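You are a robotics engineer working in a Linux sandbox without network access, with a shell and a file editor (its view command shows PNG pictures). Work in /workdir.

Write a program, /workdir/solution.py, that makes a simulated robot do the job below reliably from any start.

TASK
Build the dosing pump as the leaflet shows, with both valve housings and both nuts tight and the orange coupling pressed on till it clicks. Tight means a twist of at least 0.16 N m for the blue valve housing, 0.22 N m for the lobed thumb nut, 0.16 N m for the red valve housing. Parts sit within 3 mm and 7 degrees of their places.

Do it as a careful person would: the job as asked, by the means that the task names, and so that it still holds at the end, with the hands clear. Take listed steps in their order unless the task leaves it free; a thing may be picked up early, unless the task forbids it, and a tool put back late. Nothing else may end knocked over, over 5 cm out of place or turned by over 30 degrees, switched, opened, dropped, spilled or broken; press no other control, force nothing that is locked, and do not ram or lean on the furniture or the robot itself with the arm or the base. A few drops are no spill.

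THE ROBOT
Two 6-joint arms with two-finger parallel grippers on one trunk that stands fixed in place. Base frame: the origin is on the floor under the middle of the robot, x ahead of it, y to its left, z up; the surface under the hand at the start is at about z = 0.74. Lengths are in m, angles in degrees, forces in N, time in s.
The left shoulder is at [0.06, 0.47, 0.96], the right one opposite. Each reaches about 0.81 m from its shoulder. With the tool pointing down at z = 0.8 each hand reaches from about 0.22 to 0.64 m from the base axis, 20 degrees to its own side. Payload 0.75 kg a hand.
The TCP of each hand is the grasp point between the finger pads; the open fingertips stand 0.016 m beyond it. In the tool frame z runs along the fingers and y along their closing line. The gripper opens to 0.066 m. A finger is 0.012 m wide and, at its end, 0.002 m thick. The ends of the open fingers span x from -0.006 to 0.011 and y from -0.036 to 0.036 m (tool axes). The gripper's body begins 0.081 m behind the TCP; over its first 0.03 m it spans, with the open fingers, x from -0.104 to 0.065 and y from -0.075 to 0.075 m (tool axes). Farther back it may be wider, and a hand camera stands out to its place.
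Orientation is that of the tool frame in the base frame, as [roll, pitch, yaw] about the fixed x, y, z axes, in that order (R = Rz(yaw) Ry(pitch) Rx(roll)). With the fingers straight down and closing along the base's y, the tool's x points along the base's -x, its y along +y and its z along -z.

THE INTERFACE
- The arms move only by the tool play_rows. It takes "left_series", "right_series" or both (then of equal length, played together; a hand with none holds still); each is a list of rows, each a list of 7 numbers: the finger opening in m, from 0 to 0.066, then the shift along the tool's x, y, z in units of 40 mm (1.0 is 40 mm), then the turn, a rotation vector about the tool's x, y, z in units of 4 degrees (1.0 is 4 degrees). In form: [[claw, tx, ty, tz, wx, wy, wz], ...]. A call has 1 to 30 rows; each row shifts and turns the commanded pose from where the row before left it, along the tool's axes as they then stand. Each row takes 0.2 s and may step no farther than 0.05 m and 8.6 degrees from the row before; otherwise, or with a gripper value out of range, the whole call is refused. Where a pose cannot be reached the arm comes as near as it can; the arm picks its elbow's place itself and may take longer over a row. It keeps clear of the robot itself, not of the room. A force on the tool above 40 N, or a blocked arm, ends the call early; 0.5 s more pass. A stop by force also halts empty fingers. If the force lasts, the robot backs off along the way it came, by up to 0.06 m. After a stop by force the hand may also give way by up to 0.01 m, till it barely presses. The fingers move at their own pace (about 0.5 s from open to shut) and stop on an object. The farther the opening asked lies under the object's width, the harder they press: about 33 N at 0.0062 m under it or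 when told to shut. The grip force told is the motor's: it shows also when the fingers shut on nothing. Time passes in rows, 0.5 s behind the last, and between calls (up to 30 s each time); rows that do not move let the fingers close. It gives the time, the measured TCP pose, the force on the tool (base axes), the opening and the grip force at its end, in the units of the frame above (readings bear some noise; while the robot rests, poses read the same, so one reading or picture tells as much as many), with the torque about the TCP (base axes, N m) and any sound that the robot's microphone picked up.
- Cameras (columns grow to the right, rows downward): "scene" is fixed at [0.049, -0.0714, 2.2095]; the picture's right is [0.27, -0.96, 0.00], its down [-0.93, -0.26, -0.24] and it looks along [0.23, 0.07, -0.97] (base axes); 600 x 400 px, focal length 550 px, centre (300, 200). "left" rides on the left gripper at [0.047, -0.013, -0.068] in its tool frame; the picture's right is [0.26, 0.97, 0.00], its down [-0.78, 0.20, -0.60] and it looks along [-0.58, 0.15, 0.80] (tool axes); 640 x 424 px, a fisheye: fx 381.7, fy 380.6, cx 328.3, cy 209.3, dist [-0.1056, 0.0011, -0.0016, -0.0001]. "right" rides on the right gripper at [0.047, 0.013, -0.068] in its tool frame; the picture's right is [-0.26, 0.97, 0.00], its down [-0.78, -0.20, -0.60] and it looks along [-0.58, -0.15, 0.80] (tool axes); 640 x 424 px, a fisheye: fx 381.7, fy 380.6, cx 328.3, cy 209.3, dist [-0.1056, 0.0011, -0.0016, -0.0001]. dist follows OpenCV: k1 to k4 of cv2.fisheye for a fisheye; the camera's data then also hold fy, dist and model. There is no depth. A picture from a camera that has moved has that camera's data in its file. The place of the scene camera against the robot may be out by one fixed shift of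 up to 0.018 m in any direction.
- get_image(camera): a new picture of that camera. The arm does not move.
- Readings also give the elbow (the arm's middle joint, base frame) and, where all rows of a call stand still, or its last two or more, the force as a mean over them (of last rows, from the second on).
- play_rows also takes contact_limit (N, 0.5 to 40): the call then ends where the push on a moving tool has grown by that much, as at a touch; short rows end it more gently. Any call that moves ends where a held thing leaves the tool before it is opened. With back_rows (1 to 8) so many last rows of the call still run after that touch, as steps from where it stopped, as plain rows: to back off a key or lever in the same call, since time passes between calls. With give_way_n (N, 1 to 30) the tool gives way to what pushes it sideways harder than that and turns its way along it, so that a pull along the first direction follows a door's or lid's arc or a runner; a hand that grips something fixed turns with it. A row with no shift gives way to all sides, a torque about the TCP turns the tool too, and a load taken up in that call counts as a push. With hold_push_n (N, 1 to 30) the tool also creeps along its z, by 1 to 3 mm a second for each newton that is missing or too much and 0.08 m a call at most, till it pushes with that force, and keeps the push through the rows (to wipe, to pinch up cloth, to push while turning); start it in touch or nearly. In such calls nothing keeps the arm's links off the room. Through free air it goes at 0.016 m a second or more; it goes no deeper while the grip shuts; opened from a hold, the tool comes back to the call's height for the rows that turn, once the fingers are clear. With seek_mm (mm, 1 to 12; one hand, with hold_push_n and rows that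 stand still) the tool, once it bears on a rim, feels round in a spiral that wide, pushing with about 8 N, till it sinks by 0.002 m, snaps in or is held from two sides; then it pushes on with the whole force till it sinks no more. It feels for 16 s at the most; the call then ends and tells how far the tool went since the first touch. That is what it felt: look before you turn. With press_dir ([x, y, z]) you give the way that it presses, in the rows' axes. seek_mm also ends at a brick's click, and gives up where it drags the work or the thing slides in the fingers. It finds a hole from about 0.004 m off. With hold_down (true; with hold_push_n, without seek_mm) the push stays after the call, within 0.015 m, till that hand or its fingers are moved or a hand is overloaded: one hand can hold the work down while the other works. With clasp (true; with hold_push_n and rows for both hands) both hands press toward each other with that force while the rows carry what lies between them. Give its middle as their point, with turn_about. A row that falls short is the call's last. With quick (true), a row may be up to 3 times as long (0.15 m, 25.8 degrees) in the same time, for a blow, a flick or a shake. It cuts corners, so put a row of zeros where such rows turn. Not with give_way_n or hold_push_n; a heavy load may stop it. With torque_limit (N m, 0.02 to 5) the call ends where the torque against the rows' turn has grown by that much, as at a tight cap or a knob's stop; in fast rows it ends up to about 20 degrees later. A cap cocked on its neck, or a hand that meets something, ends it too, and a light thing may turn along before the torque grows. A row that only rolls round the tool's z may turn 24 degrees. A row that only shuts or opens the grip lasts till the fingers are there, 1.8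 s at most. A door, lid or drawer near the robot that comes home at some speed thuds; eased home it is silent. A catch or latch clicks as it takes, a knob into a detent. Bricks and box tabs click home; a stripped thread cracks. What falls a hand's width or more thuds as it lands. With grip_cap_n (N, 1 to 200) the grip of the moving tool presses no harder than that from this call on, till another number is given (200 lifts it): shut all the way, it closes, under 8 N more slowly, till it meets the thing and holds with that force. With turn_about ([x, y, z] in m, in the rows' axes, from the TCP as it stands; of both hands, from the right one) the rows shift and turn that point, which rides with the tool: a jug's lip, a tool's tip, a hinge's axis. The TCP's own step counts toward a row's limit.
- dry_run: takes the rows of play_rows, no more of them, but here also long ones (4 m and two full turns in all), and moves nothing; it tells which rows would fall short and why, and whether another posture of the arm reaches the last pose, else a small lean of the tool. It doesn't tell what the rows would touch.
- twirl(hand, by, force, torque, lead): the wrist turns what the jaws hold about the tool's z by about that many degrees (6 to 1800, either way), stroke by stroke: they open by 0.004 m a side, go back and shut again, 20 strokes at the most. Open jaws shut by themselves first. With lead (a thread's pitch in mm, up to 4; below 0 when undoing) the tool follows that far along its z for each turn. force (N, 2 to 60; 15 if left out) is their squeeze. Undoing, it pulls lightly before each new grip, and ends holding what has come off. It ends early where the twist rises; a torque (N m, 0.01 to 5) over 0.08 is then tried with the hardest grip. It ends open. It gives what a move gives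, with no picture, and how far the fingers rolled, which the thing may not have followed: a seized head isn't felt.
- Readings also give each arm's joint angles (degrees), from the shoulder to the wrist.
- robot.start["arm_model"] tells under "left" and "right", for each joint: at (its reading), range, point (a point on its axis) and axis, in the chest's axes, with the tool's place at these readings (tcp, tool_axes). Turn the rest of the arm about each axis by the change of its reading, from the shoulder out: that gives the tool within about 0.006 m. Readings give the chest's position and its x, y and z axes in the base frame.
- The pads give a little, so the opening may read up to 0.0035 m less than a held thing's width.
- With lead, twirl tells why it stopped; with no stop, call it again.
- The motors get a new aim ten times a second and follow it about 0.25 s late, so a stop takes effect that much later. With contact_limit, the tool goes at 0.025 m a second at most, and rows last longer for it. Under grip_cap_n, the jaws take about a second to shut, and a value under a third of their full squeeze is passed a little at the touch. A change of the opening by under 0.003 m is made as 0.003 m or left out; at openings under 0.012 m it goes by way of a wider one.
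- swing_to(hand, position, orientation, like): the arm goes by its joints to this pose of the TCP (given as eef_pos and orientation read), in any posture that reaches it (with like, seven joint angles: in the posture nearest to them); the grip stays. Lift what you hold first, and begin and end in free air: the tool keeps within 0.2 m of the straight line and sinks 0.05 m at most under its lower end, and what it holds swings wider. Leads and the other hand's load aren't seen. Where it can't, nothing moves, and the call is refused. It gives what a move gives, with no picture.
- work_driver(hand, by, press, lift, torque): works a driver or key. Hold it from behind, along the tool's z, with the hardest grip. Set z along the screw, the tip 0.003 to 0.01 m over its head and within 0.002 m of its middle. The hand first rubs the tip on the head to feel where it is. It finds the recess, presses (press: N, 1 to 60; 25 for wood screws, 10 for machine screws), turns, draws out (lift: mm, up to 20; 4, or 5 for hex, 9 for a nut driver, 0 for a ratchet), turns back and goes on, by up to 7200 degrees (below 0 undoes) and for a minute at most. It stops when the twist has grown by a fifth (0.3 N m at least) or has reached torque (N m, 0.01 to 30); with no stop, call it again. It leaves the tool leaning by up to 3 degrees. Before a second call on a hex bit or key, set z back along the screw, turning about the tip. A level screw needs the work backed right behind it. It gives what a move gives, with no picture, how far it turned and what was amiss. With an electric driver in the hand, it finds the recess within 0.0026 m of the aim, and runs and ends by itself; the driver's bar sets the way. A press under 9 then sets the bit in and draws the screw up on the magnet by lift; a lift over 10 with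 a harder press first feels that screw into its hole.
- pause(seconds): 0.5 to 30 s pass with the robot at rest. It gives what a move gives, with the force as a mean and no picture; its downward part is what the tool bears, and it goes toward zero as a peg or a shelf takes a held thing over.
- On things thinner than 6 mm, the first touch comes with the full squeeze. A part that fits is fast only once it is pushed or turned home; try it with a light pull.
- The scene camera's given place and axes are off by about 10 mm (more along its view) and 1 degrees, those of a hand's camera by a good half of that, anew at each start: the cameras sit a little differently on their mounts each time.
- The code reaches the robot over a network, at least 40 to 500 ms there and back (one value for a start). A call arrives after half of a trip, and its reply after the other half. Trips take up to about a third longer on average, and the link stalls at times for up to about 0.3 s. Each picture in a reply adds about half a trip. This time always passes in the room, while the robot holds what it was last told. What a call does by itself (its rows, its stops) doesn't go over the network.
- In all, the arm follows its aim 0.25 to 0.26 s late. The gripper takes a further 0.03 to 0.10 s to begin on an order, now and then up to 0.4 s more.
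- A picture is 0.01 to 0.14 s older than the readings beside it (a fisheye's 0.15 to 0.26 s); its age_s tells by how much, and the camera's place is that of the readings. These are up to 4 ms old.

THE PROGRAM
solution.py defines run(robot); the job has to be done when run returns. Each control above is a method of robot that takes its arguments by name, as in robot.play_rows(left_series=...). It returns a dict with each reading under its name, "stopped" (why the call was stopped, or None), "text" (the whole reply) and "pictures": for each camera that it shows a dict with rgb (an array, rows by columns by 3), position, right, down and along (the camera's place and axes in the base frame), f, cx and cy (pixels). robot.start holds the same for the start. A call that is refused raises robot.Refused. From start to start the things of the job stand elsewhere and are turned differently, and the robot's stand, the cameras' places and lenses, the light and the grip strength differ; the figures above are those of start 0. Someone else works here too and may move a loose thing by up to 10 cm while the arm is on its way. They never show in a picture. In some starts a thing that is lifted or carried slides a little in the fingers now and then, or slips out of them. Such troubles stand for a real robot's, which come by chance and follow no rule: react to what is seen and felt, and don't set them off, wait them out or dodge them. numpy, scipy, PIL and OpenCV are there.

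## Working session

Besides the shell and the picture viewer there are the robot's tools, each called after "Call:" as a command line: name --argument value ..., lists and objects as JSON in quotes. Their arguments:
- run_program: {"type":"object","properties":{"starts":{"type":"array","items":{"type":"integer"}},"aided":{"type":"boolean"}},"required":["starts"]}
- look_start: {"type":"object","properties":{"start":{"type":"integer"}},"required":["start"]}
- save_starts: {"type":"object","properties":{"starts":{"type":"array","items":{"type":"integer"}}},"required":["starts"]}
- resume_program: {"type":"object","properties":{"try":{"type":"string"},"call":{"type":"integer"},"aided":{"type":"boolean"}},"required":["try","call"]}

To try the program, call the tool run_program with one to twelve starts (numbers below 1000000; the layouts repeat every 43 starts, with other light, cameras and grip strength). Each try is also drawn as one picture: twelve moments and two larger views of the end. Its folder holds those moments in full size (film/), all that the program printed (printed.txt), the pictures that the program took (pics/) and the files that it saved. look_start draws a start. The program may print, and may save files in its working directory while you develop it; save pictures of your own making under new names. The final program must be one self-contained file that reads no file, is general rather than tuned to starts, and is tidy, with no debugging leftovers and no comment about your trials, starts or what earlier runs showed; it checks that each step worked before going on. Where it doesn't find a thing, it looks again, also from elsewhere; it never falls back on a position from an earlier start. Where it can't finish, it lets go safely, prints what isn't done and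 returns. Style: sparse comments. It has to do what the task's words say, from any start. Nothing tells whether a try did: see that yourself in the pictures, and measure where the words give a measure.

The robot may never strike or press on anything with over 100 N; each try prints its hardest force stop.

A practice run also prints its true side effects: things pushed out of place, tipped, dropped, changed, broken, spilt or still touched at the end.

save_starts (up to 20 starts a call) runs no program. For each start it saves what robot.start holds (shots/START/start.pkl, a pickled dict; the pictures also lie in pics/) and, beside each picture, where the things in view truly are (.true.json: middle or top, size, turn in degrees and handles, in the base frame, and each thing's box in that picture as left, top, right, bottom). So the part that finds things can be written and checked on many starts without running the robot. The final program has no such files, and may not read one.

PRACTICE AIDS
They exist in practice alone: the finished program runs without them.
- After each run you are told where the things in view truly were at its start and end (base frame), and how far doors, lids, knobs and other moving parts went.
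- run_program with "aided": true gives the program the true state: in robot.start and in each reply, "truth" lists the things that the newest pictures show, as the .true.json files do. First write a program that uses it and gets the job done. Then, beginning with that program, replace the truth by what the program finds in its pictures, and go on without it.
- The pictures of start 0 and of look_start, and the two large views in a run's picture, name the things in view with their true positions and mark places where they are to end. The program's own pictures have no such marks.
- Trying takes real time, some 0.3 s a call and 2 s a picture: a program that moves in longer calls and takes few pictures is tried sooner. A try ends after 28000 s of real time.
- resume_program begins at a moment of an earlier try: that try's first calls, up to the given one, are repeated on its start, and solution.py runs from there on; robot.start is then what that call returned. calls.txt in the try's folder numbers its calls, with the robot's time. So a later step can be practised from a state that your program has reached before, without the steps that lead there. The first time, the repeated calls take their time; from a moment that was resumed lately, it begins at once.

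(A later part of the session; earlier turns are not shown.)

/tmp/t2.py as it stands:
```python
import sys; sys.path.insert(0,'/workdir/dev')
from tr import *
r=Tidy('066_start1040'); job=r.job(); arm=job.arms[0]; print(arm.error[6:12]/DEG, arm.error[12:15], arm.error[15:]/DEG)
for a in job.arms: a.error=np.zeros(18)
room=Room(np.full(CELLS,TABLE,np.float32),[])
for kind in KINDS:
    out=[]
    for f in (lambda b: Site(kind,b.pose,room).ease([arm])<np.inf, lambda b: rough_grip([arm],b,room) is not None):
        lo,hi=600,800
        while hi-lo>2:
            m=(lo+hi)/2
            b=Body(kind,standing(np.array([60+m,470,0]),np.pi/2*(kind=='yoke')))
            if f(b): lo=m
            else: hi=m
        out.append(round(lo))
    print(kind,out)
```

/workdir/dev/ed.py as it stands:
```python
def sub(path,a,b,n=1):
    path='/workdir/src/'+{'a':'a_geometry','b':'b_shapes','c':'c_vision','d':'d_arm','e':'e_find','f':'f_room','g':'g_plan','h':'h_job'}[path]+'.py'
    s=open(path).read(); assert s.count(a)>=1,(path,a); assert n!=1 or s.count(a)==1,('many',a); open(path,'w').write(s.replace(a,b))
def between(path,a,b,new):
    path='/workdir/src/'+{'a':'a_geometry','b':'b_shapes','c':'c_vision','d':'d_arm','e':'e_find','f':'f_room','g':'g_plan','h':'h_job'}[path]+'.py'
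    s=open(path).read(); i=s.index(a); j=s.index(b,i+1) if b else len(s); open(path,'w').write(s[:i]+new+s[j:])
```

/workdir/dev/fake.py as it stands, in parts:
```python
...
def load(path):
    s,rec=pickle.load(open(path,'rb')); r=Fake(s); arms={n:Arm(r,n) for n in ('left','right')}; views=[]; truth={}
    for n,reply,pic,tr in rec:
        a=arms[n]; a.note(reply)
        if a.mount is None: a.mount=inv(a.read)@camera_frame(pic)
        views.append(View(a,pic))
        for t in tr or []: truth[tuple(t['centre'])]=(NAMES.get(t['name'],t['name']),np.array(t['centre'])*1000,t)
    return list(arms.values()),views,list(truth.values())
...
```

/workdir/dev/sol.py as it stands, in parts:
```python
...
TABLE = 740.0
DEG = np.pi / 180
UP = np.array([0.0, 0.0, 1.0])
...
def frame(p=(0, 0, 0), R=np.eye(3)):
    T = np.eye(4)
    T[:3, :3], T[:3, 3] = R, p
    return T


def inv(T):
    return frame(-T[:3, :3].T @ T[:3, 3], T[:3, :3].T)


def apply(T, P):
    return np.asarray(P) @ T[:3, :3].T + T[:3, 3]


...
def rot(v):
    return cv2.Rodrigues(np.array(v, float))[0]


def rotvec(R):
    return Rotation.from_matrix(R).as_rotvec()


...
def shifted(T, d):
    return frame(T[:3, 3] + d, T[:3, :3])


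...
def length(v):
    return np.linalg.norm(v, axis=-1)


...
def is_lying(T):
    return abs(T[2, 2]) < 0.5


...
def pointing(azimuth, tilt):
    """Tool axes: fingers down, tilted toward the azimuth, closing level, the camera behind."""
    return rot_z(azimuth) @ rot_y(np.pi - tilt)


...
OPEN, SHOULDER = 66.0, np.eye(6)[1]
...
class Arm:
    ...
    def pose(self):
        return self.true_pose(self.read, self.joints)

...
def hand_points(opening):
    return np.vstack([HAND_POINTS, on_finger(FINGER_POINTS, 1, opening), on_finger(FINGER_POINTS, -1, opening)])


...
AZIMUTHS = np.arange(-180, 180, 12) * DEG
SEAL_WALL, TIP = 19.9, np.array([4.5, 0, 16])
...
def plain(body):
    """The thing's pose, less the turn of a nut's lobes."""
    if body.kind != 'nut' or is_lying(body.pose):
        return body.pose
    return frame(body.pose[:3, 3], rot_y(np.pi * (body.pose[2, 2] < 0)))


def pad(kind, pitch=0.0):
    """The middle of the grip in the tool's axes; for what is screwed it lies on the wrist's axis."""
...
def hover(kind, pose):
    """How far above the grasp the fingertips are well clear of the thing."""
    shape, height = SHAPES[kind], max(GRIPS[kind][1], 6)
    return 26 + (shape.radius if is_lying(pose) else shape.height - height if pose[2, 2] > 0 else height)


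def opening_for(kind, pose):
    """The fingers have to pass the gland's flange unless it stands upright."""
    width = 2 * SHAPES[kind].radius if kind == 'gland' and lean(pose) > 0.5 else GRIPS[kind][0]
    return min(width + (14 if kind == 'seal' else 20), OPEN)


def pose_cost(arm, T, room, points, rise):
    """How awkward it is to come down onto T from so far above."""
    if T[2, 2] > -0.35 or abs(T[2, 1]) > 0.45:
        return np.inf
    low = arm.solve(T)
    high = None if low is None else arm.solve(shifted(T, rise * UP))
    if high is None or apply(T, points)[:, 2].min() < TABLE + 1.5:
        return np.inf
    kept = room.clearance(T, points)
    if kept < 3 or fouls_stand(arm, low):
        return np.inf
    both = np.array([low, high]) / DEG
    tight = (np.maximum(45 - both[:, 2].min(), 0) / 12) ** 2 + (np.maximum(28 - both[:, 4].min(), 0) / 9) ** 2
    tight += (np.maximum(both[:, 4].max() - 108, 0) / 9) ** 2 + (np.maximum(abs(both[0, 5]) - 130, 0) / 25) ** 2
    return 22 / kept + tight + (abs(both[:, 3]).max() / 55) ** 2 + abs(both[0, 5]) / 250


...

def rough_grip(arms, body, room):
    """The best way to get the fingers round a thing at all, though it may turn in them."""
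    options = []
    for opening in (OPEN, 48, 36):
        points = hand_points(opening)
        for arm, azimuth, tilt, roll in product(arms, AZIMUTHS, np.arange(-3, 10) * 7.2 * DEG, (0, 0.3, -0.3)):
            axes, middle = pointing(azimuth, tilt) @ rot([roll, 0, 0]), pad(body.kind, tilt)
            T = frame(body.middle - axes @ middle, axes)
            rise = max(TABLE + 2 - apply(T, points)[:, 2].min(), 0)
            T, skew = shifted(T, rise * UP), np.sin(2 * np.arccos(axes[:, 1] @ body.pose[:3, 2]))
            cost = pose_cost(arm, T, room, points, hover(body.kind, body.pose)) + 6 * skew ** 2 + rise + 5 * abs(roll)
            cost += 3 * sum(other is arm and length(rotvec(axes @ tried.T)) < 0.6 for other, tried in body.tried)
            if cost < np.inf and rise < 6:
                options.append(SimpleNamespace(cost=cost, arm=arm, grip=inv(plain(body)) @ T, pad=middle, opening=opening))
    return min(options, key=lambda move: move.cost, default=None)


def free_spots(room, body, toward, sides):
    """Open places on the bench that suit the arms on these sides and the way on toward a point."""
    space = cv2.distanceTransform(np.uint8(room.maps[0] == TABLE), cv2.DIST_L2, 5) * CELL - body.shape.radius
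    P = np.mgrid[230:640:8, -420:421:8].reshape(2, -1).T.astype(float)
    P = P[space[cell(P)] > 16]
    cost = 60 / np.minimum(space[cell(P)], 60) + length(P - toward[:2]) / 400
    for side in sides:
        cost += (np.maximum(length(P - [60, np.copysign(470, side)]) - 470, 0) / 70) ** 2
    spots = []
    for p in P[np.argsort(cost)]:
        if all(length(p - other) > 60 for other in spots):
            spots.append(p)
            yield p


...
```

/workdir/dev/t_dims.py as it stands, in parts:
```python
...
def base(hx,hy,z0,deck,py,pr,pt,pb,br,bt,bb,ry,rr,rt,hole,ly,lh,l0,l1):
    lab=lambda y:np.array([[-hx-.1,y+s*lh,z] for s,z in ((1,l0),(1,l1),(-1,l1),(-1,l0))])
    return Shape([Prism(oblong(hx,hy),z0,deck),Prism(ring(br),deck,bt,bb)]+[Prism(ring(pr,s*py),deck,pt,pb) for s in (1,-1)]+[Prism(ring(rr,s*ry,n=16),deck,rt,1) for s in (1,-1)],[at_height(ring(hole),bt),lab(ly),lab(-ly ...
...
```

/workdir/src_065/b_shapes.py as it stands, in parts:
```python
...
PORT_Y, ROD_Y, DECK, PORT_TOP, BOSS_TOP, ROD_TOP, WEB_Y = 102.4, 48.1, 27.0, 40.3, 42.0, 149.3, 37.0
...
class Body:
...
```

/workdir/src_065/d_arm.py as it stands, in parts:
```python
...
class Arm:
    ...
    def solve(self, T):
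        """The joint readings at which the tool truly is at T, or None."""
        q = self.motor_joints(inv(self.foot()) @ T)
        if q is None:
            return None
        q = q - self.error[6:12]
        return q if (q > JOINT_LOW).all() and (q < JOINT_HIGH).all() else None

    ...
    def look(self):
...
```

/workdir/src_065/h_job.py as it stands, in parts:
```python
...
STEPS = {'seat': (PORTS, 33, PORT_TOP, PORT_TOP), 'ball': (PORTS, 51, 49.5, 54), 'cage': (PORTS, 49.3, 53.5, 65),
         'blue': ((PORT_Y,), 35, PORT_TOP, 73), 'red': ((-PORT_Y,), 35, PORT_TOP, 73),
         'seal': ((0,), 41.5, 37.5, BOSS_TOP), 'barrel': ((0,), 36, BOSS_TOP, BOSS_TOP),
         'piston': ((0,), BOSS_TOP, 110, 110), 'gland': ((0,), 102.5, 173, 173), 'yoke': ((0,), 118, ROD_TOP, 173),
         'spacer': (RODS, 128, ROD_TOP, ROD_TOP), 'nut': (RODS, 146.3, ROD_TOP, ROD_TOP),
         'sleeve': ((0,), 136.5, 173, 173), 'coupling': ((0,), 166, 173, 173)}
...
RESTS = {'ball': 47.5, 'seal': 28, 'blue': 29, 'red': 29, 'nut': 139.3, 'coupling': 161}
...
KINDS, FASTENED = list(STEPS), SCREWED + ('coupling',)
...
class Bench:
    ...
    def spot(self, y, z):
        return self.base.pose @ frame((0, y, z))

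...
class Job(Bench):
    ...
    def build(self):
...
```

```bash
cd /workdir; ls src dev; cat dev/build.sh; cat dev/ed.py; grep -n "JOINT_HIGH" src/*.py; tail -3 runs/066_start1040/calls.txt; ls runs/066_start1040/pics/*.png | sed 's/.*\///; s/_right.png//; s/_left.png/L/' | sort -n | tr '\n' ' '
```

```text
dev:
ba0.py
ba1.py
ba2.py
ba3.py
base.py
build.sh
cases034.pkl
col.py
deadline
e1.py
e2.py
e_tmp.py
ed.py
exp1.py
exp2.py
exp3.py
exp4.py
exp5.py
exp6.py
exp7.py
exp8.py
fake.py
final.py
fit0.py
geo.py
jumps.py
kin.py
lg.sh
m.py
m2.py
m_drop.py
m_rev.py
m_slip.py
mkset.py
mont.py
offline.py
plot.py
r_base.py
resurvey.py
rp.py
sol.py
sv0.pkl
sv1.pkl
sv10.pkl
sv11.pkl
sv12.pkl
sv13.pkl
sv14.pkl
sv15.pkl
sv16.pkl
sv17.pkl
sv18.pkl
sv19.pkl
sv2.pkl
sv3.pkl
sv4.pkl
sv5.pkl
sv50.pkl
sv51.pkl
sv52.pkl
sv53.pkl
sv54.pkl
sv6.pkl
sv7.pkl
sv8.pkl
sv9.pkl
t_aim.py
t_aim_s.py
t_b20.py
t_ball.py
t_bar.py
t_base.py
t_cage.py
t_cal.py
t_cov.py
t_dims.py
t_drop.py
t_ease.py
t_edge.py
t_find.py
t_g.py
t_grasp.py
t_hold.py
t_hover.py
t_jump.py
t_look.py
t_nat.py
t_nut.py
t_nut2.py
t_nv.py
t_nv2.py
t_plan.py
t_plat.py
t_prof.py
t_push.py
t_red.py
t_rim.py
t_seal.py
t_shape.py
t_side.py
t_slip.py
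t_sv.py
t_syn.py
t_tmp.py
t_tw.py
t_w.py
t_way.py
t_x.py
t_yk.py
tr.py
tru.py
v1.py
v2.py
v_base.py
wrap.py
x1.py

src:
a_geometry.py
b_shapes.py
c_vision.py
d_arm.py
e_find.py
f_room.py
g_plan.py
h_job.py
#!/bin/bash
# usage: build.sh [extra files...]
cd /workdir; cat src/*.py "$@" > /tmp/built.py && python3 -m py_compile /tmp/built.py && cp /tmp/built.py solution.py && cat src/*.py > dev/sol.py
def sub(path,a,b,n=1):
    path='/workdir/src/'+{'a':'a_geometry','b':'b_shapes','c':'c_vision','d':'d_arm','e':'e_find','f':'f_room','g':'g_plan','h':'h_job'}[path]+'.py'
    s=open(path).read(); assert s.count(a)>=1,(path,a); assert n!=1 or s.count(a)==1,('many',a); open(path,'w').write(s.replace(a,b))
def between(path,a,b,new):
    path='/workdir/src/'+{'a':'a_geometry','b':'b_shapes','c':'c_vision','d':'d_arm','e':'e_find','f':'f_room','g':'g_plan','h':'h_job'}[path]+'.py'
    s=open(path).read(); i=s.index(a); j=s.index(b,i+1) if b else len(s); open(path,'w').write(s[:i]+new+s[j:])
src/d_arm.py:5:JOINT_HIGH = np.array([170, 67.5, 165, 150, 122, 168]) * DEG
src/d_arm.py:112:        return q if (q > JOINT_LOW).all() and (q < JOINT_HIGH).all() else None
301 558.0 s play_rows
302 558.4 s dry_run
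303 559.5 s play_rows
000 000L 000_scene.png 005L 008L 010L 013L 015L 018L 020L 023L 025L 028L 032 034 037 039 042 044 047 049 052 055 061L 072L 074L 078L 085L 089L 099 107 109 113 120 125 132L 140L 142L 145L 157L 163L 171L 174L 177L 194 201 204 208 217 224L 231L 235L 238L 251L 255L 259L 264L 267L 270L 273L 277L 280L 283L 286L 290L 293L 296L 299L 303L 306L 309L 312L 316L 319L 322L 325L 329L 332L 335L 338L 
```

```bash
cd /workdir; cat > dev/e_tmp.py <<'E'
from ed import *
sub('d',"170, 67.5, 165","170, 69.9, 165")
sub('g',"    return 22 / kept + tight +","    tight += 6 * np.maximum(both[0, 1] - 67.5, 0)\n    return 22 / kept + tight +")
between('g','def rough_grip','def free_spots','''def rough_grip(arms, body, room):
    """The best way to get the fingers round a thing at all, though it may turn in them or hang on their very tips."""
    options, tilts = [], np.arange(-6, 19) * 3.6 * DEG
    top = body.middle + max(body.shape.height / 2 - 4, 0) * UP * (not is_lying(body.pose))
    for opening, by_tips in ((OPEN, False), (48, False), (36, False), (opening_for(body.kind, body.pose), True)):
        points = hand_points(opening)
        for arm, azimuth, tilt, roll in product(arms, AZIMUTHS, tilts[::1 if by_tips else 2], (0, 0.3, -0.3)):
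            axes, middle = pointing(azimuth, tilt) @ rot([roll, 0, 0]), TIP if by_tips else pad(body.kind, tilt)
            T = frame((top if by_tips else body.middle) - axes @ middle, axes)
            rise = max(TABLE + 2 - apply(T, points)[:, 2].min(), 0)
            T, skew = shifted(T, rise * UP), np.sin(2 * np.arccos(axes[:, 1] @ body.pose[:3, 2]))
            cost = pose_cost(arm, T, room, points, hover(body.kind, body.pose)) + 6 * skew ** 2 + rise + 5 * abs(roll)
            cost += 12 * by_tips + 3 * sum(a is arm and length(rotvec(axes @ tried.T)) < 0.6 for a, tried in body.tried)
            if cost < np.inf and rise < 6:
                options.append(SimpleNamespace(cost=cost, arm=arm, grip=inv(plain(body)) @ T, pad=middle, opening=opening))
    return min(options, key=lambda move: move.cost, default=None)


''')
E
(cd dev; python3 e_tmp.py); cat src/*.py > dev/sol.py; time python3 /tmp/t2.py
```

```text
[-0.55  0.07 -0.38  2.83 -1.81 -0.56] [-1.27 -1.9   1.16] [ 0.25  0.12 -0.38]
seat [742, 748]
ball [738, 745]
cage [741, 750]
blue [748, 764]
red [748, 770]
seal [742, 744]
barrel [764, 773]
piston [769, 792]
gland [748, 756]
yoke [738, 741]
spacer [738, 744]
nut [741, 750]
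sleeve [739, 750]
coupling [739, 752]
real	1m0.010s
user	0m58.937s
sys	0m0.147s
```

```bash
cd /workdir; cat > dev/m_far.py <<'E'


def run(robot):
    import pickle
    job = Job(robot)
    errors, ground, found = pickle.load(open('/workdir/runs/066_start1040/job.pkl', 'rb'))
    for a, e in zip(job.arms, errors):
        a.error, a.calibrated = e, True
        a.look()
    job.ground = ground
    job.base = [Body(*b) for b in found if b[0] == 'base'][0]
    job.origin = job.base.pose
    job.loose = [Body(*b) for b in found if b[0] not in ('base', 'seat', 'ball') and not (b[0] == 'cage' and b[1][0, 3] < 600)]
    for k in ('seat', 'ball'):
        job.fitted += [Body(k, job.spot(y, RESTS.get(k, STEPS[k][1]))) for y in job.todo[k]]
        job.todo[k] = []
    job.fitted.append(Body('cage', job.spot(PORT_Y, STEPS['cage'][1])))
    job.todo['cage'] = [-PORT_Y]
    job.strays = [b for b in job.loose if b.kind == 'cage']
    step, grip = Arm.step, Arm.grip

    def step_(self, miss, point, sink):
        done = step(self, miss, point, sink)
        if self.joints[1] > 64 * DEG:
            print('step', done, round(sink, 1), self.pose[:3, 3].round(1), (self.joints[:3] / DEG).round(1), self.force, '' if done else self.reply['text'][:300])
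        return done

    def grip_(self, *a, **k):
        grip(self, *a, **k)
        if self.joints[1] > 64 * DEG:
            print('grip', a, round(self.opening, 1))
            self.look()
    Arm.step, Arm.grip = step_, grip_
    get_round = job.get_round

    def get_round_(body, move, opening):
        T = plain(body) @ move.grip
        print('get round', body.middle.round(1), round(move.cost, 1), T[:3, 3].round(1), (move.arm.solve(T) / DEG).round(1))
        get_round(body, move, opening)
        print('  body', body.middle.round(1), 'goal', (plain(body) @ move.grip)[:3, 3].round(1), 'at', move.arm.pose[:3, 3].round(1))
    job.get_round = get_round_
    del KINDS[3:]
    job.clear_ahead = lambda kind: None
    try:
        job.build()
        print('built')
    except Trouble as trouble:
        print('Stopped', trouble)
E
dev/build.sh dev/m_far.py
```

```text
(no output)
```

Call:
resume_program --try "066_start1040" --call 303

```text
start 1040: the program crashed; ended at 659 s after 73 calls; force stops 0; side effects: dp cage is still touched; dp cage does not stay where it was left; picture: runs/067_start1040/film.png
truly, at the start (base frame, m): valve seat middle [0.346, 0.186, 0.75], turned 133.0 degrees; valve ball middle [0.419, 0.109, 0.748], turned 97.0 degrees; ball cage middle [0.709, 0.269, 0.751], turned -106.0 degrees; brass spacer middle [0.443, -0.422, 0.745], turned 43.0 degrees; valve seat middle [0.633, 0.378, 0.75], turned 2.0 degrees; valve ball middle [0.49, 0.371, 0.748], turned 58.0 degrees; ball cage middle [0.404, 0.361, 0.751], turned 39.0 degrees; brass spacer middle [0.543, 0.097, 0.745], turned 83.0 degrees; barrel seal middle [0.522, 0.205, 0.744], turned 165.0 degrees; pump barrel middle [0.491, 0.477, 0.777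], turned 176.0 degrees; pump piston middle [0.423, -0.517, 0.805], turned 88.0 degrees; rod gland middle [0.527, -0.431, 0.757], turned -129.0 degrees; pump yoke middle [0.388, -0.215, 0.745], turned -45.0 degrees; stroke sleeve middle [0.313, -0.454, 0.751], turned -139.0 degrees; blue valve housing middle [0.308, 0.284, 0.765], turned -139.0 degrees; lobed thumb nut middle [0.589, -0.352, 0.752], turned -72.0 degrees
truly, at the end (base frame, m): valve seat middle [0.48, -0.102, 0.783], turned -151.0 degrees; valve ball middle [0.48, -0.102, 0.796], turned 37.0 degrees; ball cage middle [0.48, -0.102, 0.817], turned 135.0 degrees; brass spacer middle [0.443, -0.422, 0.745], turned 43.0 degrees; valve seat middle [0.48, 0.102, 0.783], turned -21.0 degrees; ball cage middle [0.481, 0.102, 0.801], turned 11.0 degrees; brass spacer middle [0.543, 0.097, 0.745], turned 83.0 degrees; barrel seal middle [0.522, 0.205, 0.744], turned 165.0 degrees; pump barrel middle [0.491, 0.477, 0.777], turned 176.0 degrees; pump piston middle [0.423, -0.517, 0.805], turned 88.0 degrees; rod gland middle [0.527, -0.431, 0.757], turned -129.0 degrees; pump yoke middle [0.388, -0.215, 0.745], turned -45.0 degrees; stroke sleeve middle [0.313, -0.454, 0.751], turned -139.0 degrees; blue valve housing middle [0.308, 0.284, 0.765], turned -139.0 degrees; lobed thumb nut middle [0.589, -0.352, 0.752], turned -72.0 degrees; red valve housing middle [0.64, 0.142, 0.761], turned 46.0 degrees
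get round [775.6 252.3 751.7] 28.2 [765.5 254.5 772.3] [-17.3  69.4  44.2  18.5  15.4 -24.1]
grip (44.2,) 44.2
step True 16.4 [764.4 254.7 791.5] [-17.2  66.5  46.5] [-8.4  3.2  3.2] 
step True 11.0 [765.5 254.4 780.4] [-17.2  68.3  45. ] [-7.7  2.7  2.7] 
step True 4.9 [768.2 254.9 776.6] [-17.2  69.5  43.6] [-8.7  4.8  3.4] 
step True 2.1 [768.1 255.1 776.1] [-17.2  69.5  43.6] [-5.   2.3  2.7] 
step True 1.8 [766.9 254.  774.7] [-17.3  69.5  43.6] [-6.8  2.7  3.5] 
step True 1.8 [766.  254.5 771.5] [-17.3  69.9  43.3] [-6.3  3.4  2.9] 
  body [776.8 252.5 751.7] goal [766.7 254.6 772.4] at [766.  254.5 771.5]
grip (0,) 23.4
step True -25.0 [764.8 255.2 789.4] [-17.3  67.4  44.5] [10.6 -3.3 -3.4] 
step True -6.8 [764.3 255.5 793.8] [-17.4  66.6  45.3] [ 9.2 -3.5 -3.5] 
get round [502.  342.6 751.7] 13.5 [503.  336.7 766.1] [ -29.5   59.4   62.4   30.8   94.1 -139. ]
  body [500.8 344.  751.6] goal [501.8 338.  766. ] at [502.1 337.3 766.7]
Traceback (most recent call last):
  File "solution.py", line 2574, in run
    job.build()
    ~~~~~~~~~^^
  File "solution.py", line 2493, in build
    self.install(kind)
    ~~~~~~~~~~~~^^^^^^
  File "solution.py", line 2442, in install
    self.insert(arm, place, short)
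    ~~~~~~~~~~~^^^^^^^^^^^^^^^^^^^
  File "solution.py", line 2231, in insert
    note('  at', where(self, arm, self.base.pose @ place))
                 ^^^^^
NameError: name 'where' is not defined
```

```bash
cd /workdir/dev; (timeout 280 python3 t_drop.py 0 200 2 > /tmp/d0.txt 2>&1 &  timeout 280 python3 t_drop.py 1 200 2 > /tmp/d1.txt 2>&1; wait); cat /tmp/d0.txt /tmp/d1.txt | grep -c " ok "; cat /tmp/d0.txt /tmp/d1.txt | grep -v " ok "; cd ..; python3 dev/final.py; python3 -m py_compile solution.py; cp -r src src_067; diff sol_066.py solution.py
```

```text
161
21 FAIL 060_start111 sleeve [467. -48.] lean 90/-140 base [425. -47.] relays 0 shoves 0 drags 0 17s
177 FAIL 062_start218 gland [679. -10.] lean 118/-80 base [479.   4.] relays 0 shoves 0 drags 0 18s
unused in outline {'step', 'eye'}
2478 lines
581c581
< JOINT_HIGH = np.array([170, 67.5, 165, 150, 122, 168]) * DEG
---
> JOINT_HIGH = np.array([170, 69.9, 165, 150, 122, 168]) * DEG
1416a1417
>     tight += 6 * np.maximum(both[0, 1] - 67.5, 0)
1481,1483c1482,1485
<     """The best way to get the fingers round a thing at all, though it may turn in them."""
<     options = []
<     for opening in (OPEN, 48, 36):
---
>     """The best way to get the fingers round a thing at all, though it may turn in them or hang on their very tips."""
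>     options, tilts = [], np.arange(-6, 19) * 3.6 * DEG
>     top = body.middle + max(body.shape.height / 2 - 4, 0) * UP * (not is_lying(body.pose))
>     for opening, by_tips in ((OPEN, False), (48, False), (36, False), (opening_for(body.kind, body.pose), True)):
1485,1487c1487,1489
<         for arm, azimuth, tilt, roll in product(arms, AZIMUTHS, np.arange(-3, 10) * 7.2 * DEG, (0, 0.3, -0.3)):
<             axes, middle = pointing(azimuth, tilt) @ rot([roll, 0, 0]), pad(body.kind, tilt)
<             T = frame(body.middle - axes @ middle, axes)
---
>         for arm, azimuth, tilt, roll in product(arms, AZIMUTHS, tilts[::1 if by_tips else 2], (0, 0.3, -0.3)):
>             axes, middle = pointing(azimuth, tilt) @ rot([roll, 0, 0]), TIP if by_tips else pad(body.kind, tilt)
>             T = frame((top if by_tips else body.middle) - axes @ middle, axes)
1491c1493
<             cost += 3 * sum(other is arm and length(rotvec(axes @ tried.T)) < 0.6 for other, tried in body.tried)
---
>             cost += 12 * by_tips + 3 * sum(a is arm and length(rotvec(axes @ tried.T)) < 0.6 for a, tried in body.tried)
```

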